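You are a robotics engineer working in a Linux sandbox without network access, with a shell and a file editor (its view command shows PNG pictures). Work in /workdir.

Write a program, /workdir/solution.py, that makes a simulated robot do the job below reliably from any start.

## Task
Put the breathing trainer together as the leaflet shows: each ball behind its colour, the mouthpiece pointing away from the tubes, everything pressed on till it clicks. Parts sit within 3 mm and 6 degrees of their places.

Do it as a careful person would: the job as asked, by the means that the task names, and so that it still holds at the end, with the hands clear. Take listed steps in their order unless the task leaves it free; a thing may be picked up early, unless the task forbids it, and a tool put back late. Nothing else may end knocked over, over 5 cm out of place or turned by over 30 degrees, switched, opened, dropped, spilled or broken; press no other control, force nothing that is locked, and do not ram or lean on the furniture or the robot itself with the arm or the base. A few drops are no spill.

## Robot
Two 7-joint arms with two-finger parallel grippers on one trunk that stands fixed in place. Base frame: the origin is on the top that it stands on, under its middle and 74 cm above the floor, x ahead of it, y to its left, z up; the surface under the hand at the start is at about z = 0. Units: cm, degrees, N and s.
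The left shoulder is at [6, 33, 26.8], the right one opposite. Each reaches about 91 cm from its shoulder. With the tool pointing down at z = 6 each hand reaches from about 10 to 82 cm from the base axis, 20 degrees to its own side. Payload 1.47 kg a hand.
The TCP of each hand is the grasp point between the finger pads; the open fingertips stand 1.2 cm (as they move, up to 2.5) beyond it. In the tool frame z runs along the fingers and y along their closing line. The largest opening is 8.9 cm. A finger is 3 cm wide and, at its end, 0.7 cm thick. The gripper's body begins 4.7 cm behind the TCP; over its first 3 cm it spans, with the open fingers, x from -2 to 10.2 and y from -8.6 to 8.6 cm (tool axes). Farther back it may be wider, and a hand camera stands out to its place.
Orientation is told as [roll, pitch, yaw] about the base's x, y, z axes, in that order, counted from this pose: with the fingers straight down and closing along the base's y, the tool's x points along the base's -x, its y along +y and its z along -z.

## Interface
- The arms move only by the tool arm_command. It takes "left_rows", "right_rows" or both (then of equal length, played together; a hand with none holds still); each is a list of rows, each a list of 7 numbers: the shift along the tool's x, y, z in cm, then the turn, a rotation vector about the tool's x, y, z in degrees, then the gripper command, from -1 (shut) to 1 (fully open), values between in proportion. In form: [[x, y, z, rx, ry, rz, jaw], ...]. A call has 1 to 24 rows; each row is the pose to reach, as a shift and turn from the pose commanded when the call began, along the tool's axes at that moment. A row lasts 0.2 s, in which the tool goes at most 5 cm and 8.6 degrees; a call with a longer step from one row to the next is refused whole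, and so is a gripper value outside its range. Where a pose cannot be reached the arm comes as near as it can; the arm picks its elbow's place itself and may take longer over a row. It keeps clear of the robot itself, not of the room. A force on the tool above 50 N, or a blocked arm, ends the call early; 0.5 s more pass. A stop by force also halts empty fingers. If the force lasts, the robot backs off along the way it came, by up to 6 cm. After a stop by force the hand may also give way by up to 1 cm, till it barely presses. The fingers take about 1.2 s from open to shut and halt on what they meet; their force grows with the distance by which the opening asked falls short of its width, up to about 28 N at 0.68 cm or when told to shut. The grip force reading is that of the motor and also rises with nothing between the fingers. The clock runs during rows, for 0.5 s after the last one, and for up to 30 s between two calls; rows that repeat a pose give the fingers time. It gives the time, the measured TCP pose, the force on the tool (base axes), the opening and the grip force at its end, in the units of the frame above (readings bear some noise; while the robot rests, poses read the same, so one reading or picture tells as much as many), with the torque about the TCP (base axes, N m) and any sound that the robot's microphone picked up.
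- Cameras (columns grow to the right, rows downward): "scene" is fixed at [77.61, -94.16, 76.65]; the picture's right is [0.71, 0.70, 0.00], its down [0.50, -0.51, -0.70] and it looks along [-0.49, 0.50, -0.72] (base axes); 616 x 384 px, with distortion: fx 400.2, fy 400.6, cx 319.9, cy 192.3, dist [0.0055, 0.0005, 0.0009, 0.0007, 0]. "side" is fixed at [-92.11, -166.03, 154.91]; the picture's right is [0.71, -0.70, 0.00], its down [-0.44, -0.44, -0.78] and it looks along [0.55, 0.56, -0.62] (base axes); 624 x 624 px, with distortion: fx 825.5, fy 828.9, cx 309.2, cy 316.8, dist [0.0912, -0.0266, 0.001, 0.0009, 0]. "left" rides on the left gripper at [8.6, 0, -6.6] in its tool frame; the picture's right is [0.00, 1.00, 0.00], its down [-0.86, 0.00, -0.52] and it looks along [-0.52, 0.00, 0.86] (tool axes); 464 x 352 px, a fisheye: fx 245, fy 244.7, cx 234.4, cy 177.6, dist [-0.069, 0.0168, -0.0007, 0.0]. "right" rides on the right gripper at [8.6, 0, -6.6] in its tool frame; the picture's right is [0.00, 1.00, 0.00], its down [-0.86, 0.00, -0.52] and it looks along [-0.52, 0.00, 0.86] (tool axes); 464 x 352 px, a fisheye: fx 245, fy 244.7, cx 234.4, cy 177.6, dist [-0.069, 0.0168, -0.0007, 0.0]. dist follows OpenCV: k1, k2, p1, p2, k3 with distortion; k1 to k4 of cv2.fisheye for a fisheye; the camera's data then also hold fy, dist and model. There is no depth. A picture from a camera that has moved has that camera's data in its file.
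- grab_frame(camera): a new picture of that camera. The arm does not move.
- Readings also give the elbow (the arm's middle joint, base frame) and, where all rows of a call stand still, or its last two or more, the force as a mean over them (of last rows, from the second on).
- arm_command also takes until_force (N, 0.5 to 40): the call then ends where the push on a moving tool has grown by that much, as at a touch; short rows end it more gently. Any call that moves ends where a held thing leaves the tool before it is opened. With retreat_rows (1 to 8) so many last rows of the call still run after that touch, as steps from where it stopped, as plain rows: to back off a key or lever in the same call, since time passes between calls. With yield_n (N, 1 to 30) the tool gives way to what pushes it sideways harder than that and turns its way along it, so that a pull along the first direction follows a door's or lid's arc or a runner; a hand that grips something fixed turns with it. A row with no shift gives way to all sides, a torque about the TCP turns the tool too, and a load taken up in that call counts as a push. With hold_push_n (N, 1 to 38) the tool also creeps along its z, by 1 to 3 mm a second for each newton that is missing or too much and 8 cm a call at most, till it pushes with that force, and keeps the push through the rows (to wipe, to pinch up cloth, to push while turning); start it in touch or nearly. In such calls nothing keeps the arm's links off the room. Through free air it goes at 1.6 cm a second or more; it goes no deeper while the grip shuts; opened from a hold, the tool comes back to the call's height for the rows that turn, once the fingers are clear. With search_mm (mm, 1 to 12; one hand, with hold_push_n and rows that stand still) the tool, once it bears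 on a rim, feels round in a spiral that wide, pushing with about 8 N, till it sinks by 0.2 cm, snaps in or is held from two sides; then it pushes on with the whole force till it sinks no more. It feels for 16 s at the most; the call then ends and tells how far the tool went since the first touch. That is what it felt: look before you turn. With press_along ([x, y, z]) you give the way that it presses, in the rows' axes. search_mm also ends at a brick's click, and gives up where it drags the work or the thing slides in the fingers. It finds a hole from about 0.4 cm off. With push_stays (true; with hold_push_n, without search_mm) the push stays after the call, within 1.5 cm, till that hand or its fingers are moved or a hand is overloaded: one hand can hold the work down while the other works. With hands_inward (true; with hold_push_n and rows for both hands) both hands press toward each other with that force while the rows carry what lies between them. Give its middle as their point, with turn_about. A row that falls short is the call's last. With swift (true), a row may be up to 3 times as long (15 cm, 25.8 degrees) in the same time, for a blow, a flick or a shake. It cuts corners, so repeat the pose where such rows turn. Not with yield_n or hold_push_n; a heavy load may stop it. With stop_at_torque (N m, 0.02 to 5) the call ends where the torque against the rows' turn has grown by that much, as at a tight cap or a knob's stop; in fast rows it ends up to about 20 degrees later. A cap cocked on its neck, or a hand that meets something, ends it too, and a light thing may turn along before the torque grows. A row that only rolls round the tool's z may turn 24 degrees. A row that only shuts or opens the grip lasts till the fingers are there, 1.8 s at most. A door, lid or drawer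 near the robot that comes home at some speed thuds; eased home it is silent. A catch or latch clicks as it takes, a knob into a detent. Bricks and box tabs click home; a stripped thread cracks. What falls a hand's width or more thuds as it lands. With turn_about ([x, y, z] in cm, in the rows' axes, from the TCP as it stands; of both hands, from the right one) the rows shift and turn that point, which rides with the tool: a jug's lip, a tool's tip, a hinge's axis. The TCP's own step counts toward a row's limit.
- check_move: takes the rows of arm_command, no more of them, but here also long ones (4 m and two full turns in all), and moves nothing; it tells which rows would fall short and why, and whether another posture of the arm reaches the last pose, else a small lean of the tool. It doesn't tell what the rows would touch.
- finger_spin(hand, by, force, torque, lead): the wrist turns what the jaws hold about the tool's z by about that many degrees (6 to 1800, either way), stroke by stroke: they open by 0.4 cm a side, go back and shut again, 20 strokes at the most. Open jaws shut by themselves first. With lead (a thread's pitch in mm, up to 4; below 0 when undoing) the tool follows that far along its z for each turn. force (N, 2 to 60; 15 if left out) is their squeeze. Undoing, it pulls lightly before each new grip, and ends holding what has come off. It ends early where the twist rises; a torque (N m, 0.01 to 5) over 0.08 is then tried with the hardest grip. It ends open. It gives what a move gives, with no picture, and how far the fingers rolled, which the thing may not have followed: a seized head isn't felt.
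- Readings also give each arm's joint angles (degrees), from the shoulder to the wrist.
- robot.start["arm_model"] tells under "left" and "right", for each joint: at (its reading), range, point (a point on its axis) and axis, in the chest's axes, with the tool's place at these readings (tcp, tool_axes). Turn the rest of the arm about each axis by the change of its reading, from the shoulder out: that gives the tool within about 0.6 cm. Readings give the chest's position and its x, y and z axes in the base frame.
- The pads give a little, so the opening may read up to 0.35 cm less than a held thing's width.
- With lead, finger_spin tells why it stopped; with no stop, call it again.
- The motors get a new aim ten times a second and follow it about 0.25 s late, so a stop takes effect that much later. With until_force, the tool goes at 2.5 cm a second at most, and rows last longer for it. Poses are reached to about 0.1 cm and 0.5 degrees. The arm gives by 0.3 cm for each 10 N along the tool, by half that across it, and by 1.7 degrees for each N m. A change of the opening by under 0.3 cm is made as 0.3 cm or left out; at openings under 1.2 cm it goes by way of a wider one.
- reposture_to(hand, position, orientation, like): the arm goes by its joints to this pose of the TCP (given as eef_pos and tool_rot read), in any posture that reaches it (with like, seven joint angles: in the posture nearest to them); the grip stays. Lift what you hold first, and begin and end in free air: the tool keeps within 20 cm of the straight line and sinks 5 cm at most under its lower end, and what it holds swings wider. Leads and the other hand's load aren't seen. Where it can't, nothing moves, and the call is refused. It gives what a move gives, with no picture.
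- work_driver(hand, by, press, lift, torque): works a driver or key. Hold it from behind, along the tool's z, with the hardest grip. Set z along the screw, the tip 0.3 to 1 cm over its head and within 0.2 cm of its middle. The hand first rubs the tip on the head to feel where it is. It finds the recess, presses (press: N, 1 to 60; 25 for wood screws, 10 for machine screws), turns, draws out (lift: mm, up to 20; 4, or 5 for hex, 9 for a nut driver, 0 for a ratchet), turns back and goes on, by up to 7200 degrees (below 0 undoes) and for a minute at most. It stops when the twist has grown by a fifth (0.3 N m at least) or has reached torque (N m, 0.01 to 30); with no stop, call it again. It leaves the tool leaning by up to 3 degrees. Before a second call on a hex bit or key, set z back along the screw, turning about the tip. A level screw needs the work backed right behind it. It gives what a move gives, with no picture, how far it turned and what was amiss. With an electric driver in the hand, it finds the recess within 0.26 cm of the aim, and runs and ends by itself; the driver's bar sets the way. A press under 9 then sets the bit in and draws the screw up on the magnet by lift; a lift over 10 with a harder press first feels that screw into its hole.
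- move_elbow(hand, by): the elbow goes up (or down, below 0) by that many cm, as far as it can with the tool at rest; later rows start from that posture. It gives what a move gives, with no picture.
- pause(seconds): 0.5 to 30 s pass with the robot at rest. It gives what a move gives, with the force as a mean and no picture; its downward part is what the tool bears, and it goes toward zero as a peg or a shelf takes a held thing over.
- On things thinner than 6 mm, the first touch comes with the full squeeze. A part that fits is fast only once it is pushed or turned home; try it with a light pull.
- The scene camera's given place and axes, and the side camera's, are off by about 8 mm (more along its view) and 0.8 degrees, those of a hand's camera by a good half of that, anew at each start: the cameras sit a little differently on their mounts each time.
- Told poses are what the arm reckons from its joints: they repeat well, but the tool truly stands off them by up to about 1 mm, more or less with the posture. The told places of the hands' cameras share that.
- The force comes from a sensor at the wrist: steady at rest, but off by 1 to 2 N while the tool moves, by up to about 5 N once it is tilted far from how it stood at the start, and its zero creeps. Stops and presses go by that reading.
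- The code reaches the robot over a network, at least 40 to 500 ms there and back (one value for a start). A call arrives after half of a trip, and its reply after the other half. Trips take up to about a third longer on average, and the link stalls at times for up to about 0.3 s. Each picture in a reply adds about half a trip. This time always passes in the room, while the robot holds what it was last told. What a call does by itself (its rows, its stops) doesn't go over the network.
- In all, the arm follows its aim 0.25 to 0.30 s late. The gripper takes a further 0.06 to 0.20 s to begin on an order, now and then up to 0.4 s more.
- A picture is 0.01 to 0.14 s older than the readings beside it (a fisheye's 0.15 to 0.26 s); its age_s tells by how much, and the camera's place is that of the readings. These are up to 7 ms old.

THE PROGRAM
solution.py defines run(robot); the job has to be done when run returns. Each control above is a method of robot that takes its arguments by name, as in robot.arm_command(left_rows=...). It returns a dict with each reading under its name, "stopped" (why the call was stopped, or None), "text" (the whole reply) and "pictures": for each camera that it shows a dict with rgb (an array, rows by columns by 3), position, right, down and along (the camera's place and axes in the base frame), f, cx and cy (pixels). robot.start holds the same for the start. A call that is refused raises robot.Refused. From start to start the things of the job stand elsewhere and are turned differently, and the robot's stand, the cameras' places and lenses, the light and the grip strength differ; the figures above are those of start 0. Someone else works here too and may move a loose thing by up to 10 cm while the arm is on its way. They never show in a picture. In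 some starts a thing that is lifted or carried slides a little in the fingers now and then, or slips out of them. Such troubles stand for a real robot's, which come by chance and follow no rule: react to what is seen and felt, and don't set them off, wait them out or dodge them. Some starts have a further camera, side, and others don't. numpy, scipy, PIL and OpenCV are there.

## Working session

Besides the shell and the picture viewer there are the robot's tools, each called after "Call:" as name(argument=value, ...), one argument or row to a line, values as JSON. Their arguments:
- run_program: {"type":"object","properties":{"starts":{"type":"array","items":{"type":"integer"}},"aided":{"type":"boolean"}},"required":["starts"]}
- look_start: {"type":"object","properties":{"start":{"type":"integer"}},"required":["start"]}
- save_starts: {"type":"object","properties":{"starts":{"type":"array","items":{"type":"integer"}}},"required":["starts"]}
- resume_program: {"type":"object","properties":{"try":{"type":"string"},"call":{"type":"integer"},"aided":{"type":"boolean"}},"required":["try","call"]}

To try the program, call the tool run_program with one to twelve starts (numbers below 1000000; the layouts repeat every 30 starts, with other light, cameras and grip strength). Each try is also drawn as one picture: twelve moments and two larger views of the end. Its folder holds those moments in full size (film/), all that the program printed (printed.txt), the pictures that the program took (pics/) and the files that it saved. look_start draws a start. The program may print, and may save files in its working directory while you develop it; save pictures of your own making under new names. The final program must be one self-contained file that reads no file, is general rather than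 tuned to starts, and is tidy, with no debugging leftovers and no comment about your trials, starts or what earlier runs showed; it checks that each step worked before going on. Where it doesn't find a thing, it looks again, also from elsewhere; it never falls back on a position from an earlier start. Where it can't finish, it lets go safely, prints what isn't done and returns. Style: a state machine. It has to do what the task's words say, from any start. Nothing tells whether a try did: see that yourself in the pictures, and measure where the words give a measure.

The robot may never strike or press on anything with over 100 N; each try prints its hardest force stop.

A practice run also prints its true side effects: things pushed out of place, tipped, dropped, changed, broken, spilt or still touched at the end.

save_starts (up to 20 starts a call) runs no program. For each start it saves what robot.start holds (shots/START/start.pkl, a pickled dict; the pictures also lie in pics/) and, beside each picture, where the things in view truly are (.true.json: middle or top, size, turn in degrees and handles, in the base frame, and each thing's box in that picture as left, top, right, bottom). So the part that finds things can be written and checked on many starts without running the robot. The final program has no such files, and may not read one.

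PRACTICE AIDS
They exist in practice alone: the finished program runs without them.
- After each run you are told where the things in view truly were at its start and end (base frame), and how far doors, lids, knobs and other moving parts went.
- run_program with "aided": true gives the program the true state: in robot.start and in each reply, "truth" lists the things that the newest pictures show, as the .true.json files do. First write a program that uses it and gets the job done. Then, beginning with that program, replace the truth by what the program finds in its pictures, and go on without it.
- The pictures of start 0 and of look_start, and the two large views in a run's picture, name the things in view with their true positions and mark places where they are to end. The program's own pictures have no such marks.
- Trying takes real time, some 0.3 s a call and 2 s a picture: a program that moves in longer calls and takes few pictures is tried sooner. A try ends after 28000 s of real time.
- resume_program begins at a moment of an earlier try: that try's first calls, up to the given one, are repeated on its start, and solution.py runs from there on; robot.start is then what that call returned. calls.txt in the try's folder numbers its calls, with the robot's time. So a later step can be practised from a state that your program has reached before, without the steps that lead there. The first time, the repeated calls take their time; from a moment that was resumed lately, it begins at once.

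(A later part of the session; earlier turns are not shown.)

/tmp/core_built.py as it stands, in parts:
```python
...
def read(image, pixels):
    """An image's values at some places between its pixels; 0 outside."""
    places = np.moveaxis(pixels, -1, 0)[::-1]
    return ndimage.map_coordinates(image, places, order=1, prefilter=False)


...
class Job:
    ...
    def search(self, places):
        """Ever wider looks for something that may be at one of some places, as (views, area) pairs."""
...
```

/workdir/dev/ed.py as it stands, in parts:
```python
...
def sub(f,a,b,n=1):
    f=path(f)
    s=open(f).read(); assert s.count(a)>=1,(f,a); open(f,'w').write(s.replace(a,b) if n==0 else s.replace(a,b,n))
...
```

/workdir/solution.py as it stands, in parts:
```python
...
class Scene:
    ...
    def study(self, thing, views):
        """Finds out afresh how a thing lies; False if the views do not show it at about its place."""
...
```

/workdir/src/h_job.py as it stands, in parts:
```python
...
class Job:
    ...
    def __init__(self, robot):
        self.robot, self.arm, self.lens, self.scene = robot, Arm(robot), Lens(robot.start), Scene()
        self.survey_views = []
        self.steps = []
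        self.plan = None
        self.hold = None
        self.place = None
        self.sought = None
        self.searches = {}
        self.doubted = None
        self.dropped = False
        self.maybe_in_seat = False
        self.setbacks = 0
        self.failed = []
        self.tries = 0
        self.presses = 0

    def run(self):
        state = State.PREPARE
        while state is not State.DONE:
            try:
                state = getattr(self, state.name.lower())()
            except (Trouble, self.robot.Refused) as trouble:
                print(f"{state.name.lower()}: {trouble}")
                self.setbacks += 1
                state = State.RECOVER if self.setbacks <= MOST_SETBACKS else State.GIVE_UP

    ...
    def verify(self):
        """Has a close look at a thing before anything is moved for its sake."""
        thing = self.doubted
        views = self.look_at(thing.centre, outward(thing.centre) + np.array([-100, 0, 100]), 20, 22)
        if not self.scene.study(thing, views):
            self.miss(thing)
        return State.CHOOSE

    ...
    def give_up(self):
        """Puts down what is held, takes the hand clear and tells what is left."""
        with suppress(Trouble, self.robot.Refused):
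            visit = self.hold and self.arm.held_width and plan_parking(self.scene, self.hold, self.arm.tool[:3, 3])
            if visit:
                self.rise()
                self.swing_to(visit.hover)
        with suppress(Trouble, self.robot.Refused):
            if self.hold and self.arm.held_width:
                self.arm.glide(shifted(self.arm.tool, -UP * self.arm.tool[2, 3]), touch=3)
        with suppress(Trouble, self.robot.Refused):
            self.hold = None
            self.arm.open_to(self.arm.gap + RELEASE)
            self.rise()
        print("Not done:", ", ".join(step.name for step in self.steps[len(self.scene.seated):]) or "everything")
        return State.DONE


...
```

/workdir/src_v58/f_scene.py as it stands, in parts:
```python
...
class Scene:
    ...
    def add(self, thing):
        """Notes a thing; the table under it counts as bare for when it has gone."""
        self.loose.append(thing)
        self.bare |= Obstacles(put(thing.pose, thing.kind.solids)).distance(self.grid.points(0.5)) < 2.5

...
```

```bash
cd /workdir; cat > /tmp/ms.py <<'E'
import glob,re
for f in sorted(glob.glob('/workdir/runs/0[4-6]*/log.txt')):
    L=open(f).read().split('\n'); name=w=st=None
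    for i,l in enumerate(L):
        m=re.match(r"   plan \('([a-z ]+)', (\w+), '(lean \S+)",l)
        if m: name=m[1]; lean=m[3]
        m=re.match(r'   closed (\S+)',l)
        if m: w=m[1]
        if re.match('[A-Z]',l): st=l.split()[0]
        if 'slipped' in l:
            nxt=next((x for x in L[i:i+400] if x.startswith('   study '+name+' True') or x.startswith('   track '+name+' True')),'LOST')
            print(f.split('/')[3],name,w,lean,st,re.search(r'tool \[.*?\]',l)[0],'row' in l,'->',nxt[-24:])
E
python3 /tmp/ms.py; cat src/c_arm.py
```

```text
040_start31 tube 2.72 lean 11>11 PICK tool [33.97 -34.48 26.79] True -> 5 at [36.76 -29.17 6.40]
040_start31 cover 4.0 lean 0>0 PICK tool [33.55 -53.00 11.68] True -> 0 at [35.53 -53.09 0.90]
041_start211 tube 2.73 lean 11>11 PICK tool [33.85 -34.39 21.97] True -> 8 at [36.68 -29.16 6.40]
041_start218 cover 4.0 lean 0>0 PICK tool [38.55 -56.04 10.69] True -> 0 at [38.21 -56.26 0.90]
044_start246 tube 2.69 lean 0>0 CARRY tool [32.78 -36.07 27.20] False -> 7 at [29.78 -23.13 6.40]
044_start247 cover 4.0 lean 0>0 PICK tool [38.35 -24.09 18.68] True -> 1 at [38.59 -24.48 0.90]
044_start250 tube 2.75 lean 0>0 PICK tool [26.43 -27.36 24.32] True -> 5 at [26.19 -21.38 6.40]
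044_start250 cover 4.0 lean 0>0 PICK tool [45.37 -65.68 12.89] True -> 1 at [48.27 -67.27 0.90]
045_start246 tube 2.69 lean 0>0 PICK tool [26.65 -28.35 22.43] True -> 6 at [29.70 -23.21 6.40]
045_start253 filter 3.76 lean 22>22 PICK tool [15.47 -66.10 19.20] True ->   at [19.26 -70.06 1.93]
045_start254 filter 3.72 lean 22>22 PICK tool [38.97 -51.90 14.35] True ->   at [12.33 -83.42 1.86]
045_start255 tube 2.8 lean 11>11 CARRY tool [22.78 -2.98 27.38] False -> 37 at [22.88 11.05 6.40]
045_start258 cover 4.0 lean 0>0 PICK tool [32.04 -44.82 16.36] True -> 7 at [32.28 -42.01 0.90]
048_start262 tube 2.77 lean 11>11 PICK tool [19.38 -6.37 19.53] True -> 35 at [18.73 -0.34 6.40]
048_start264 tube 2.82 lean 11>10 SET_DOWN tool [39.03 -24.01 15.77] True -> /37 at [22.51 0.68 6.40]
049_start264 mouthpiece 4.51 lean 52>43 PICK tool [18.58 -54.67 18.98] True ->   at [18.59 -57.62 1.32]
049_start264 mouthpiece 4.51 lean 52>42 CARRY tool [19.72 -60.23 23.86] False ->   at [21.44 -52.17 1.50]
050_start267 mouthpiece 2.48 lean 0>0 PICK tool [21.69 -78.48 11.45] True ->   at [22.48 -75.28 1.47]
050_start268 cover 4.01 lean 0>0 PICK tool [40.00 -69.69 14.21] True ->   at [40.17 -69.18 1.96]
050_start272 tube 2.8 lean 0>0 PICK tool [25.72 16.71 26.78] True -> 35 at [22.61 21.86 6.40]
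050_start273 mouthpiece 2.47 lean 0>0 PICK tool [21.86 -76.11 17.02] True ->   at [22.46 -73.30 1.26]
050_start274 tube 2.68 lean 22>22 CARRY tool [25.16 -30.79 26.76] False -> 9 at [24.97 -24.75 6.40]
050_start275 tube 2.76 lean 11>11 CARRY tool [13.60 -19.40 26.77] False -> /37 at [19.61 7.62 6.40]
051_start277 mouthpiece 4.56 lean 0>2 CARRY tool [33.63 -23.32 19.07] False -> LOST
051_start279 cover 3.99 lean 11>11 PICK tool [35.95 -60.40 12.64] True -> 3 at [35.75 -59.86 0.90]
051_start280 mouthpiece 2.5 lean 11>11 PICK tool [28.04 -65.69 18.90] True ->   at [16.50 -71.00 1.25]
051_start280 mouthpiece 4.52 lean 58>36 PICK tool [17.81 -69.94 17.93] True -> LOST
056_start290 tube 2.76 lean 0>0 PICK tool [29.65 -29.79 26.83] True -> 7 at [29.79 -29.79 6.40]
056_start291 tube 2.82 lean 0>0 PICK tool [24.74 -12.98 26.74] True -> 6 at [24.50 -13.01 6.40]
056_start292 mouthpiece 2.49 lean 0>0 PICK tool [27.05 -53.84 14.95] True ->   at [32.30 -56.34 1.27]
056_start293 cover 4.0 lean 0>0 CARRY tool [30.26 -65.44 19.22] False ->   at [31.84 -66.18 0.90]
056_start293 mouthpiece 4.6 lean 0>1 SET_DOWN tool [37.07 -56.92 5.05] True ->   at [37.42 -61.72 1.49]
056_start293 mouthpiece 4.48 lean 0>2 SET_DOWN tool [18.00 -58.99 18.66] False ->   at [30.84 -61.82 1.55]
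056_start293 mouthpiece 4.52 lean 52>42 CARRY tool [16.96 -61.67 19.24] False -> LOST
058_start322 cover 4.0 lean 0>0 CARRY tool [35.28 -43.05 18.73] False ->   at [40.28 -41.53 0.90]
058_start322 mouthpiece 4.52 lean 58>36 SET_DOWN tool [25.77 -54.18 9.06] True ->   at [29.63 -57.37 1.49]
058_start324 tube 2.75 lean 0>0 CARRY tool [27.23 -10.51 28.10] False -> ]  at [33.30 -2.90 1.35]
058_start324 mouthpiece 4.56 lean 58>36 PICK tool [24.95 -54.87 10.21] True ->   at [25.49 -59.27 1.22]
058_start324 mouthpiece 4.51 lean 58>36 CARRY tool [24.13 -55.74 23.33] False ->   at [20.32 -59.05 1.25]
062_start331 tube 2.72 lean 22>22 CARRY tool [7.59 -45.23 26.84] False -> 8 at [36.84 -29.21 6.40]
# ---------------------------------------------------------------- driving the arm

READING_TO_TOOL = np.diag([-1.0, 1.0, -1.0])
# The left arm folds up and turns round to the back, where it leaves the right one the most room.
LEFT_ARM_WAY = (
    {"position": [26.0, 58.0, 42.0], "orientation": [0.0, 0.0, -120.0]},
    {"position": [1.7, 57.0, 46.0], "orientation": [0.0, 0.0, -80.0], "like": [-100, -45, 0, 120, 0, 105, 0]},
    {"position": [-33.0, 47.0, 46.0], "orientation": [0.0, 0.0, -20.0], "like": [-160, -8, 0, 85, 0, 105, 0]})
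START_HEIGHT = 38.0
MOST_ROWS = 24
TOUCH = 6.0
GIVE = 0.05


class NoWay(Trouble):
    """The arm cannot get to a posture."""


def tool_pose(reading, hand):
    turn = Rotation.from_euler("xyz", reading[hand + "_tool_rot"], degrees=True).as_matrix()
    return pose(reading[hand + "_eef_pos"], turn @ READING_TO_TOOL)


def straight_rows(step, jaw, pace):
    count = int(max(norm(step[:3]) / pace, norm(step[3:]) / 6)) + 1
    return [[*map(float, step * (row + 1) / count), jaw] for row in range(count)]


class Arm:
    """The right arm and its latest readings. While it holds a part, every call checks the hold."""

    def __init__(self, robot):
        self.robot = robot
        self.jaw = 1.0
        self.held_width = None
        self.clicked = False
        self.popped = False
        self._note(robot.start)

    def _note(self, reply):
        self.tool = tool_pose(reply, "right")
        self.joints = np.array(reply["right_joint angles"], float)
        self.gap = reply["right_finger_gap"]
        self.force = np.array(reply["right_ft_force"], float)
        self.torque = np.array(reply["right_torque"], float) * 100
        self.clicked |= bool(re.search(r"heard:.*(snap|click)", reply.get("text", "")))
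        self.popped |= bool(re.search(r"heard:.*pop", reply.get("text", "")))
        if self.held_width and self.gap < self.held_width - 0.7:
            self.held_width = None
            raise Trouble("the part slipped out of the fingers")
        return not reply.get("stopped")

    def _command(self, rows, **options):
        return self._note(self.robot.arm_command(right_rows=rows, **options))

    def rise_and_park_left(self):
        for hand in ("left", "right"):
            tool = tool_pose(self.robot.start, hand)
            rise = step_between(tool, shifted(tool, UP * max(START_HEIGHT - tool[2, 3], 0)))
            self._note(self.robot.arm_command(**{hand + "_rows": straight_rows(rise, 1.0, 2.5)}))
        for station in LEFT_ARM_WAY:
            self._note(self.robot.reposture_to(hand="left", **station))

    def glide(self, goal, touch=None, pace=2.0):
        """Goes straight to a pose; False if a touch or a block ended the move."""
        options = {"until_force": touch} if touch else {}
        for _ in range(4):
            rows = straight_rows(step_between(self.tool, goal), self.jaw, pace)
            if not self._command(rows[:MOST_ROWS], **options):
                return False
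            if len(rows) <= MOST_ROWS:
                break
        return True

    def reach(self, goal, touch=None, within=0.25, tip=(0, 0, 0)):
        """Goes straight to a pose and makes sure that a point of the tool, its tip, is there."""
        target = apply(goal, tip)
        for _ in range(4):
            if not self.glide(goal, touch):
                raise Trouble("the hand met something on its way")
            miss, twist = target - apply(self.tool, tip), norm(step_between(self.tool, goal)[3:])
            if twist < 0.9:
                if norm(miss) < within:
                    return
                goal = shifted(self.tool, miss)
        if norm(miss) > within + 0.25 or twist > 2.5:
            raise Trouble("the arm fell short of a pose")

    def land(self, goal):
        """Comes down gently on a pose; a light touch just short of it will do."""
        if self.glide(goal, TOUCH):
            self.reach(goal, TOUCH, within=0.15)
        elif apart(self.tool, goal) < 0.35:
            self.ease_off()
        else:
            raise Trouble("the hand met something on its way down")

    def sink(self, depth, force):
        """Goes slowly straight down till it pushes with a force; False if it met none within the depth."""
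        step = step_between(self.tool, shifted(self.tool, -UP * (depth + force * GIVE)))
        pace = max(0.08, norm(step) / (MOST_ROWS - 1))
        return not self._command(straight_rows(step, self.jaw, pace), until_force=force)

    def bear_down(self, depth, tip):
        """Leans lightly on what lies below. Tells where it bears, as a level step from a point of the tool."""
        floor, free_force, free_torque = self.tool[2, 3] - depth, self.force, self.torque
        self.sink(depth, 2.5)
        for _ in range(8):
            push = self.force[2] - free_force[2]
            if push > TOUCH or self.clicked or self.tool[2, 3] < floor:
                break
            self.glide(shifted(self.tool, -UP * (TOUCH + 2 - push) * GIVE * 0.8))
        force = self.force - free_force
        torque = self.torque - free_torque - np.cross(self.tool[:3, :3] @ tip, force)
        return np.array([-torque[1], torque[0]]) / max(force[2], TOUCH)

    def ease_off(self):
        """Rises till the hand no longer presses."""
        for _ in range(3):
            if self.force[2] > 3:
                self.glide(shifted(self.tool, UP * (self.force[2] - 1) * GIVE * 0.7))

    def swing(self, joints):
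        """Goes by the joints to a posture; False if the robot finds no way."""
        tool = link_poses(joints)[7]
        angles = Rotation.from_matrix(tool[:3, :3] @ READING_TO_TOOL).as_euler("xyz", degrees=True)
        try:
            reply = self.robot.reposture_to(hand="right", position=tool[:3, 3].tolist(),
                                            orientation=angles.tolist(), like=joints.tolist())
        except self.robot.Refused:
            return False
        if not self._note(reply):
            raise Trouble("the arm was stopped in mid-swing")
        return True

    def open_to(self, gap):
        self.held_width = None
        self.jaw = float(min(gap / WIDEST_GAP, 1) * 2 - 1)
        self._command([[0, 0, 0, 0, 0, 0, self.jaw]] * 2)

    def close_on(self, width, excess):
        """Shuts the fingers on a part; if they stay wider by more than the excess, they hold something else."""
        self.jaw = -1.0
        self._command([[0, 0, 0, 0, 0, 0, self.jaw]] * 3)
        if not width - 0.5 < self.gap < width + excess:
            raise Trouble(f"the fingers closed to {self.gap:.1f} cm, not {width:.1f}")
        self.held_width = self.gap

    def wait(self, seconds):
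        self._note(self.robot.pause(seconds=seconds))

    def picture(self):
        self.wait(0.5)
        return self.robot.grab_frame(camera="right")["pictures"]["right"]
```

```bash
cd /workdir; cp -r src src_v62; python3 dev/build.py; cat > /tmp/lint.py <<'E'
import ast,re,collections
s=open('/workdir/solution.py').read(); t=ast.parse(s)
print(len(s.split('\n')),'lines; long:',[i+1 for i,l in enumerate(s.split('\n')) if len(l)>120])
words=collections.Counter(re.findall(r'[A-Za-z_]\w*',s))
defs=set()
for n in ast.walk(t):
    if isinstance(n,(ast.FunctionDef,ast.ClassDef)): defs.add(n.name)
    if isinstance(n,ast.Name) and isinstance(n.ctx,ast.Store): defs.add(n.id)
    if isinstance(n,ast.Attribute) and isinstance(n.ctx,ast.Store): defs.add(n.attr)
    if isinstance(n,ast.alias): defs.add(n.asname or n.name)
print('used once:',sorted(d for d in defs if words[d]<2))
loads={n.attr for n in ast.walk(t) if isinstance(n,ast.Attribute) and isinstance(n.ctx,ast.Load)}
print('attrs never read:',{n.attr for n in ast.walk(t) if isinstance(n,ast.Attribute) and isinstance(n.ctx,ast.Store)}-loads)
for f in ast.walk(t):
    if isinstance(f,ast.FunctionDef):
        used={n.id for n in ast.walk(f) if isinstance(n,ast.Name) and isinstance(n.ctx,ast.Load)}
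        st={n.id for n in ast.walk(f) if isinstance(n,ast.Name) and isinstance(n.ctx,ast.Store)}|{a.arg for a in f.args.args}
        if st-used-{'_','self'}: print(f.name,st-used-{'_','self'})
print([l.strip() for l in s.split('\n') if re.search(r'open\(|pickle|truth|\btrial|debug|TODO|import os|sleep',l)])
print([l.strip()[:70] for l in s.split('\n') if 'print(' in l])
E
python3 /tmp/lint.py; python3 -m pyflakes solution.py 2>&1 | head; sed -n 1,75p src/f_scene.py
```

```text
2215 lines; long: []
used once: ['align', 'carry', 'check', 'choose', 'drop_in', 'feel', 'find_leaflet', 'give_up', 'inspect', 'nudge', 'prepare', 'press_on', 'push_home', 'recover', 'refasten', 'set_down', 'square_up', 'study_base', 'study_seat', 'survey', 'verify']
attrs never read: set()
[]
['print(f"{state.name.lower()}: {trouble}")', 'print("All steps are made." + f" The last look could not confirm: {dou', 'print("Not done:", ", ".join(step.name for step in self.steps[len(self']
python3.13: No module named pyflakes
# ---------------------------------------------------------------- what is on the table

TABLE_AREA = ((-6.0, -96.0), (72.0, 36.0))
SURE_TABLE = ((12.0, -48.0), (42.0, -2.0))
WIDE_PATCH = 800
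TALLEST = 14.5
LEAFLET_WIDTH = 42.0
LEAFLET_TILT = 30.3
LEAFLET_LENGTH = 31.0
UNKNOWN_STANDS = [box(60, 160, 0, 27, 72, -30)]
ON_FLOOR = np.array([1.0, 1.0, 0, 0, 0, 10])
NEAR_FLOOR = ON_FLOOR + (0, 0, 0.4, 0, 0, 0)
TIPPED = NEAR_FLOOR + (0, 0, 0, 4, 4, 0)
ASKEW = np.vstack([np.zeros(3), circle(6, count=4), circle(16, count=6), 30 * UP, -30 * UP])
LEAST_SEEN = 20
BALL_PAINT = -0.02
ACROSS_SIGHT = unit(np.cross(ALONG_Y, -CAMERA[:3, 3]))


def around(point, reach):
    return point[:2] - reach, point[:2] + reach


def colour_cast(views):
    """The table's colour as the camera renders it; the pictures are divided by it."""
    cells = Grid(*SURE_TABLE, 1.0).points().reshape(-1, 3)
    samples = []
    for view in views:
        pixels = view.pixels(cells)
        pixels = pixels[view.shows(pixels) & unblocked(view.camera[:3, 3], cells, view.blockers)].astype(int)
        samples.append(view.picture["rgb"][pixels[:, 1], pixels[:, 0]] + 1.0)
    colours = np.vstack(samples)
    return np.median(colours / colours.mean(axis=1, keepdims=True), axis=0)


def bare_table(grid, views):
    """The cells that some view shows as part of the table's wide, even top."""
    (x0, y0), (x1, y1) = SURE_TABLE
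    seeds = (grid.x > x0) & (grid.x < x1) & (grid.y > y0) & (grid.y < y1)
    bare, patches = np.zeros(seeds.shape, bool), []
    for view in views:
        shades = np.log(view.picture["rgb"] + 8.0).transpose(2, 0, 1)
        even = np.max([ndimage.gaussian_gradient_magnitude(shade, 1.3) for shade in shades], axis=0) < 0.016
        even &= abs(view.channel("blue")) < 0.12
        labels = ndimage.label(ndimage.binary_opening(even, iterations=2))[0]
        labels, weight = grid.project(view, labels.astype(np.float32), 0.0)
        patches.append(np.where((weight > 0.04) & (labels == labels.round()), labels, 0).astype(int))
    for labels in patches * 2:
        size, seeded, votes = (np.bincount(labels[cells & (labels > 0)], minlength=labels.max() + 1)
                               for cells in (True, seeds, seeds | bare))
        bare |= ((votes > max(0.25 * votes.max(), 40)) | (seeded > 20) & (size > WIDE_PATCH))[labels]
    return bare


def stands(grid, bare):
    """The leaflet and other sheets that stand at the back, found as long straight borders of the bare table."""
    along = np.linspace(-0.5, 0.5, 21) * (LEAFLET_WIDTH - 2)
    end = LEAFLET_WIDTH / 2
    inner = [(x, y) for x in (0, 1, 5) for y in along]
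    outer = [(x, y) for x in (-1, -2, -2) for y in along]
    for side in (1, -1):
        inner += [(x, side * (end - 1.5)) for x in range(1, 8)]
        outer += [(x, side * (end + 2)) for x in range(1, 8)]
    yaws = np.arange(-24, 25, 2)
    scores = np.array([grid.contrast(1.0 - bare, inner @ turn.T, [outer @ turn.T], 1.0)
                       for turn in rot_z(yaws)[:, :2, :2]])
    feet = []
    for x, y, layer in grid.peaks(scores * (grid.x > 33) * (grid.x < 58), 20, 0.4):
        if all(abs(y - foot[1, 3]) > LEAFLET_WIDTH for foot in feet):
            feet.append(level(x, y, 0, yaws[layer]))
    sheet = [box(12, LEAFLET_WIDTH + 2, 0, LEAFLET_LENGTH, 6)]
    found = [solid for foot in feet for solid in put(foot @ pose(turn=rot_y(LEAFLET_TILT)), sheet)]
    return found if any(foot[1, 3] < 5 for foot in feet) else UNKNOWN_STANDS
```

```bash
cd /workdir; sed -n 1,300p src/d_vision.py
```

```text
# ---------------------------------------------------------------- pictures and fitting shapes to them

# How to get a channel from a white-balanced picture, the least step at an edge, and the least value inside it.
Channel = namedtuple("Channel", "formula step inside", defaults=(-np.inf,))
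CHANNELS = {
    "blue": Channel(lambda r, g, b: b - r, 0.10, 0.15),
    "tint": Channel(lambda r, g, b: (b - r).clip(-0.02, 0.16), 0.025),
    "ink": Channel(lambda r, g, b: 0.85 * b - 1.15 * r, 0.035),
    "shade": Channel(lambda r, g, b: -(r + g) / 2, 0.06),
    "red": Channel(lambda r, g, b: r - g - 1.5 * (g - b).clip(0), 0.10, 0.15),
    "orange": Channel(lambda r, g, b: np.minimum(2 * (r - g) - (g - b).clip(0), 2.5 * (g - b)), 0.10, 0.12),
    "warm": Channel(lambda r, g, b: r - b, 0.06, 0.06),
    "yellow": Channel(lambda r, g, b: np.minimum(g - b - 0.6 * (r - g).clip(0), r - b), 0.07, 0.10),
    "green": Channel(lambda r, g, b: g - np.maximum(r, b), 0.06, 0.08),
    "paint": Channel(lambda r, g, b: np.maximum(r, g) - b, 0.12),
    "band": Channel(lambda r, g, b: g - r, 0.04),
    "white": Channel(lambda r, g, b: np.minimum(np.minimum(r, g), b), 0.10),
    "dark": Channel(lambda r, g, b: -b, 0.12),
}
SEEN_THROUGH_TUBES = ("ink", "red", "yellow", "green")
LOST_AGAINST_BLUE = ("tint", "ink")


class Lens:
    """What is learnt about the hand camera: its true seat on the mount, and its colour cast."""

    def __init__(self, start):
        self.mount = inv(tool_pose(start, "right")) @ told_camera(start["pictures"]["right"])
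        self.offset = np.eye(4)
        self.cast = np.ones(3)


def told_camera(picture):
    axes = np.c_[picture["right"], picture["down"], picture["along"]]
    return pose(picture["position"], Rotation.from_matrix(axes).as_matrix())


class View:
    """A picture of the hand camera. Its blockers are the (pose, body) pairs of the hand."""

    def __init__(self, picture, lens, gap):
        self.picture, self.lens = picture, lens
        self.told = told_camera(picture)
        self.tool = self.told @ inv(lens.mount)
        self.blockers = [(self.tool, body) for body in hand_bodies(round(gap, 1))]
        lit = ndimage.binary_opening(picture["rgb"].max(axis=2) < 22, iterations=3, border_value=1) == 0
        self.usable = ndimage.binary_erosion(lit, iterations=5).astype(np.float32)
        self.channels = {}

    @property
    def camera(self):
        return self.told @ self.lens.offset

    def channel(self, name):
        key = name, *self.lens.cast
        if key not in self.channels:
            rgb = (self.picture["rgb"] / self.lens.cast).astype(np.float32)
            rgb /= np.median(rgb[self.usable > 0].mean(axis=1))
            self.channels[key] = CHANNELS[name].formula(*rgb.transpose(2, 0, 1))
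        return self.channels[key]

    def channel_without(self, name, blockers):
        """A channel in which the blockers that stand out in it are painted over like the table."""
        image = self.channel(name).copy()
        shade = float(np.median(image[self.usable > 0]))
        for frame, body in blockers:
            if body.stands_out_in(name):
                outline = self.pixels(apply(frame, np.vstack([*body.ends, sum(body.ends) / 2])))
                cv2.fillConvexPoly(image, cv2.convexHull(outline.round().astype(np.int32)), shade)
        return image

    def pixels(self, points, camera=None):
        x, y, z = np.moveaxis(apply(inv(self.camera if camera is None else camera), points), -1, 0)
        aside = np.hypot(x, y) + 1e-9
        angle = np.minimum(np.arctan2(aside, z), 1.6)
        scale = angle * np.polyval([*self.picture["dist"][::-1], 1], angle ** 2) / aside
        return np.stack([self.picture["f"] * x * scale + self.picture["cx"],
                         self.picture["fy"] * y * scale + self.picture["cy"]], axis=-1)

    def shows(self, pixels):
        return read(self.usable, pixels) > 0.99


def read(image, pixels):
    """An image's values at some places between its pixels; 0 outside."""
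    places = np.moveaxis(pixels, -1, 0)[::-1]
    return ndimage.map_coordinates(image, places, order=1, prefilter=False)


class Body:
    """A convex piece of a thing. With a channel, its outline is an edge to look for."""

    ridge = False

    def __init__(self, cloud, channel=None, clear=False):
        hull = ConvexHull(np.vstack(cloud))
        self.channel, self.clear = channel, clear
        self.planes = np.unique(hull.equations.round(5), axis=0)
        self.centre = hull.points[hull.vertices].mean(axis=0)
        self.size = norm(hull.points - self.centre, axis=1).max()
        face, corner = np.nonzero(hull.neighbors > np.arange(len(hull.neighbors))[:, None])
        self.faces = hull.equations[face], hull.equations[hull.neighbors[face, corner]]
        self.ends = [hull.points[hull.simplices[face, (corner + k) % 3]] for k in (1, 2)]

    def stands_out_in(self, channel):
        return bool(channel) and (self.channel == channel or self.channel == "blue" and channel in LOST_AGAINST_BLUE)

    def edges(self, eye):
        """The two ends and the outward direction of each piece of the outline."""
        on_outline = (self.faces[0] @ np.r_[eye, 1] > 0) != (self.faces[1] @ np.r_[eye, 1] > 0)
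        first, second = (ends[on_outline] for ends in self.ends)
        outward = unit(np.cross(second - first, first - eye))
        return first, second, outward * np.sign(((first - self.centre) * outward).sum(axis=1))[:, None]

    def met_at(self, eye, points, grown):
        """Where the rays from the eye to some points enter the body: 1 at the point, infinite if never."""
        rays = points - eye
        result = np.full(len(points), np.inf)
        near = norm(np.cross(unit(rays), self.centre - eye), axis=1) < self.size + 2 * abs(grown)
        if near.any():
            slope = rays[near] @ self.planes[:, :3].T + 1e-12
            crossing = (grown - self.planes @ np.r_[eye, 1]) / slope
            enter = np.where(slope < 0, crossing, -np.inf).max(axis=1)
            leave = np.where(slope > 0, crossing, np.inf).min(axis=1)
            result[near] = np.where((enter < leave) & (leave > 0), enter, np.inf)
        return result


class Ring:
    """A loop on a thing: the rim of a flat "spot", a band's "top" or "bottom", a thin "line" or its near "arc"."""

    def __init__(self, style, channel, points):
        self.channel, self.ridge = channel, style in ("line", "arc")
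        self.centre, self.points = points.mean(axis=0), points
        radial = unit(points - self.centre)
        axial = unit(np.cross(np.roll(radial, 1, axis=0), radial))
        self.outward = {"top": axial, "bottom": -axial}.get(style, radial)
        self.facing = {"spot": axial, "line": None}.get(style, radial)
        self.least_facing = 0.4 if style in ("top", "bottom") else 0.2

    def edges(self, eye):
        seen = slice(None)
        if self.facing is not None:
            seen = (unit(eye - self.points) * self.facing).sum(axis=1) > self.least_facing
        return self.points[seen], np.roll(self.points, 1, axis=0)[seen], self.outward[seen]


def corners(xs, ys, zs):
    return np.array([(x, y, z) for x in xs for y in ys for z in zs], float)


@lru_cache(maxsize=None)
def hand_bodies(gap):
    half, tip = gap / 2, tip_reach(gap)
    width = (-PAD_HALF_WIDTH, PAD_HALF_WIDTH)
    bodies = [Body([corners((-2.2, 2.2), (-5, 5), (-4.7, -9))])]
    for side in (1, -1):
        root = corners(width, (side * half, side * (half + 1.8)), (tip - 3.8,))
        bodies.append(Body([root, corners(width, (side * half, side * (half + 0.8)), (tip,))]))
        bodies.append(Body([root, corners(width, (side * 0.8, side * (4.9 + 0.81 * half)), (-3.2 - 0.67 * half, -8))]))
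    return bodies


def unblocked(eye, points, blockers, channel=None, grown=0.15):
    """Which points are neither hidden by a blocker nor seen against one that looks alike."""
    free = np.ones(len(points), bool)
    for frame, body in blockers:
        blends = body.stands_out_in(channel)
        if blends or not (body.clear and channel in SEEN_THROUGH_TUBES):
            to_body = inv(frame)
            met = body.met_at(apply(to_body, eye), apply(to_body, points), grown)
            free &= met > (1e9 if blends else 1 - 2 * abs(grown) / norm(points - eye, axis=1))
    return free


def bodies_at(frame, shape):
    return [(frame, piece) for piece in shape if isinstance(piece, Body)]


def edge_points(piece, shape, eye, spacing):
    """Points on a piece's edge as seen from the eye, a given angle apart, with the ways along and out."""
    first, second, outward = piece.edges(eye)
    if not len(first):
        return first, second, outward
    lengths = np.r_[0, norm(unit(first - eye) - unit(second - eye), axis=1).cumsum()]
    count = int(np.clip(lengths[-1] / spacing, 10, 120))
    along = np.interp((np.arange(count) + 0.5) / count * lengths[-1], lengths, np.arange(len(lengths)))
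    index = along.astype(int)
    direction = second[index] - first[index]
    points = first[index] + direction * (along - index)[:, None]
    own = [pair for pair in bodies_at(np.eye(4), shape) if pair[1] is not piece]
    keep = unblocked(eye, points, own, piece.channel, -0.04 if isinstance(piece, Ring) else 0.03)
    return points[keep], unit(direction)[keep], outward[index][keep]


def edge_samples(piece, shape, frame, view, blockers):
    """Points on a piece's edge that the view shows: in the thing's frame, in the picture, and their normals."""
    eye = view.camera[:3, 3]
    points, direction, outward = edge_points(piece, shape, apply(inv(frame), eye), 0.01)
    here, ahead, outside = view.pixels(apply(frame, [points, points + 0.01 * direction, points + 0.01 * outward]))
    normals = unit((ahead - here)[:, ::-1] * (1, -1))
    normals *= np.where(((outside - here) * normals).sum(axis=1) < 0, -1, 1)[:, None]
    keep = view.shows(here) & unblocked(eye, apply(frame, points), view.blockers + blockers, piece.channel)
    return points[keep], here[keep], normals[keep]


def edge_offsets(view, piece, pixels, normals, span):
    """How far along each normal the edge lies in the picture; NaN where there is none."""
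    steps = np.arange(-span - 4, span + 4.1, 0.5)
    profiles = read(view.channel(piece.channel), pixels[:, None] + normals[:, None] * steps[:, None])
    if piece.ridge:
        smooth = ndimage.gaussian_filter1d(profiles, 1.8, axis=1, mode="nearest")
        flanks = np.roll(smooth, 7, axis=1), np.roll(smooth, -7, axis=1)
        is_line = smooth - np.maximum(*flanks) > 0.3 * (smooth - np.minimum(*flanks))
        response = (smooth - sum(flanks) / 2) * np.where(ndimage.maximum_filter1d(is_line, 3, axis=1), 1.5, 0)
    else:
        response = -ndimage.gaussian_filter1d(profiles, 1.6, axis=1, order=1, mode="nearest") * 5
    before, middle, after = response[:, 7:-9], response[:, 8:-8], response[:, 9:-7]
    peaks = (middle >= before) & (middle > after) & (middle > CHANNELS[piece.channel].step)
    peaks &= profiles[:, 4:-12] > CHANNELS[piece.channel].inside
    best = np.argmax(peaks * middle * (1 - 0.6 * (steps[8:-8] / span) ** 2), axis=1)
    before, middle, after, found = (a[np.arange(len(best)), best] for a in (before, middle, after, peaks))
    fraction = 0.25 * (before - after) / np.minimum(before - 2 * middle + after, -1e-9)
    return np.where(found, steps[8:-8][best] + fraction, np.nan)


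def small_move(values):
    return pose(values[:3], rot_vector(values[3:]))


# score: the share of the expected edges that were found in place; seen: how many points were tried;
# cues: in how many channels the edges were found.
Fit = namedtuple("Fit", "pose score seen cues", defaults=(0.0, 0, 0))


def fit_shape(shape, guess, views, freedom, blockers=(), spans=(8, 4, 2), pivot=None, calibrate=False):
    """Moves a shape till its edges lie on those in the views.

    freedom tells how far it is expected to shift along and turn about the pivot's axes.
    With calibrate, the camera's seat on its mount is corrected as well.
    """
    if pivot is None:
        pivot = pose(apply(guess, shape[0].centre))
    if not views:
        return Fit(guess)
    lens = views[0].lens
    spread = np.r_[freedom, np.array([0.4, 0.4, 0.4, 0.5, 0.5, 0.5]) * calibrate]
    scales = np.diag(spread)[:, spread > 0]
    values, first_offset = np.zeros(scales.shape[1]), lens.offset

    def poses(values):
        change = scales @ values
        return pivot @ small_move(change[:6]) @ inv(pivot) @ guess, first_offset @ small_move(change[6:])

    def misses(values):
        frame, offset = poses(values)
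        return np.concatenate([((view.pixels(apply(frame, points), view.told @ offset) - found) * normals).sum(axis=1)
                               for view, points, found, normals in matches])

    for span in spans:
        frame, matches, owners = poses(values)[0], [], []
        for view in views:
            parts = []
            for number, piece in enumerate(shape):
                if piece.channel:
                    points, pixels, normals = edge_samples(piece, shape, frame, view, list(blockers))
                    if len(points):
                        offsets = edge_offsets(view, piece, pixels, normals, span)
                        parts.append((points, pixels + normals * offsets[:, None], normals))
                        owners += [number] * len(points)
            if parts:
                matches.append((view, *map(np.vstack, zip(*parts))))
        if len(owners) < 8:
            return Fit(guess)
        for _ in range(3):
            miss = misses(values)
            slopes = np.nan_to_num([(misses(values + 1e-3 * e) - miss) * 1e3 for e in np.eye(len(values))]).T
            miss = np.nan_to_num(miss)
            weighted = slopes.T / (1 + (4 * miss / span) ** 2)
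            values = values - np.linalg.solve(weighted @ slopes + np.eye(len(values)), weighted @ miss + values)
        lens.offset = poses(values)[1]
    ranges = np.concatenate([norm(apply(frame, points) - view.camera[:3, 3], axis=1) for view, points, _, _ in matches])
    hits = np.bincount(owners, np.nan_to_num(abs(misses(values)), nan=9) < np.maximum(1.0, 20 / ranges))
    tried = np.bincount(owners).clip(1e-9)
    score = np.exp(np.average(np.log(0.15 + hits / tried), weights=np.sqrt(tried))) - 0.15
    cues = {piece.channel for piece in compress(shape, hits / tried > 0.5)}
    return Fit(poses(values)[0], score, len(owners), len(cues))


class Grid:
    """Square cells over a part of the table."""

    def __init__(self, low, high, cell):
        self.cell = cell
        self.x, self.y = np.meshgrid(np.arange(low[0], high[0], cell), np.arange(low[1], high[1], cell), indexing="ij")

    def points(self, z=0.0):
        return np.dstack([self.x, self.y, np.full(self.x.shape, z)])

    def sample(self, values, points):
```

```bash
cd /workdir/dev; python3 - <<'E'
from ed import *
sub('h_job','''        if not self.scene.study(thing, views):
''','''        if not (views and self.scene.study(thing, views)):
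''')
sub('h_job','''        self.survey_views = []
        self.steps = []
''','''        self.faults = Trouble, robot.Refused, LookupError, ValueError
        self.survey_views = []
        self.steps = []
''')
sub('h_job','''            except (Trouble, self.robot.Refused) as trouble:
                print(f"{state.name.lower()}: {trouble}")
''','''            except self.faults as fault:
                print(f"{state.name.lower()}: {fault}")
''')
import re
p='/workdir/src/h_job.py'; s=open(p).read(); s=s.replace('suppress(Trouble, self.robot.Refused)','suppress(*self.faults)'); open(p,'w').write(s)
E
cd ..; python3 dev/build.py; python3 /tmp/lint.py | head -1; grep -n "faults" solution.py; tail -5 solution.py; md5sum solution.py; cp solution.py /workdir/dev/final_063.py
```

```text
2216 lines; long: []
432:Channel = namedtuple("Channel", "formula step inside", defaults=(-np.inf,))
661:Fit = namedtuple("Fit", "pose score seen cues", defaults=(0.0, 0, 0))
789:Rest = namedtuple("Rest", "pose period floors shape", defaults=((0.0,), None))
792:Grip = namedtuple("Grip", "point closing width sink rolls", defaults=(False,))
799:                  defaults=((), None, 0.0, 0.0, 0, None))
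1752:        self.faults = Trouble, robot.Refused, LookupError, ValueError
1773:            except self.faults as fault:
2198:        with suppress(*self.faults):
2203:        with suppress(*self.faults):
2206:        with suppress(*self.faults):
        return State.DONE


def run(robot):
    Job(robot).run()
6560f2bffe37da977e9ccacdc012b171  solution.py
```

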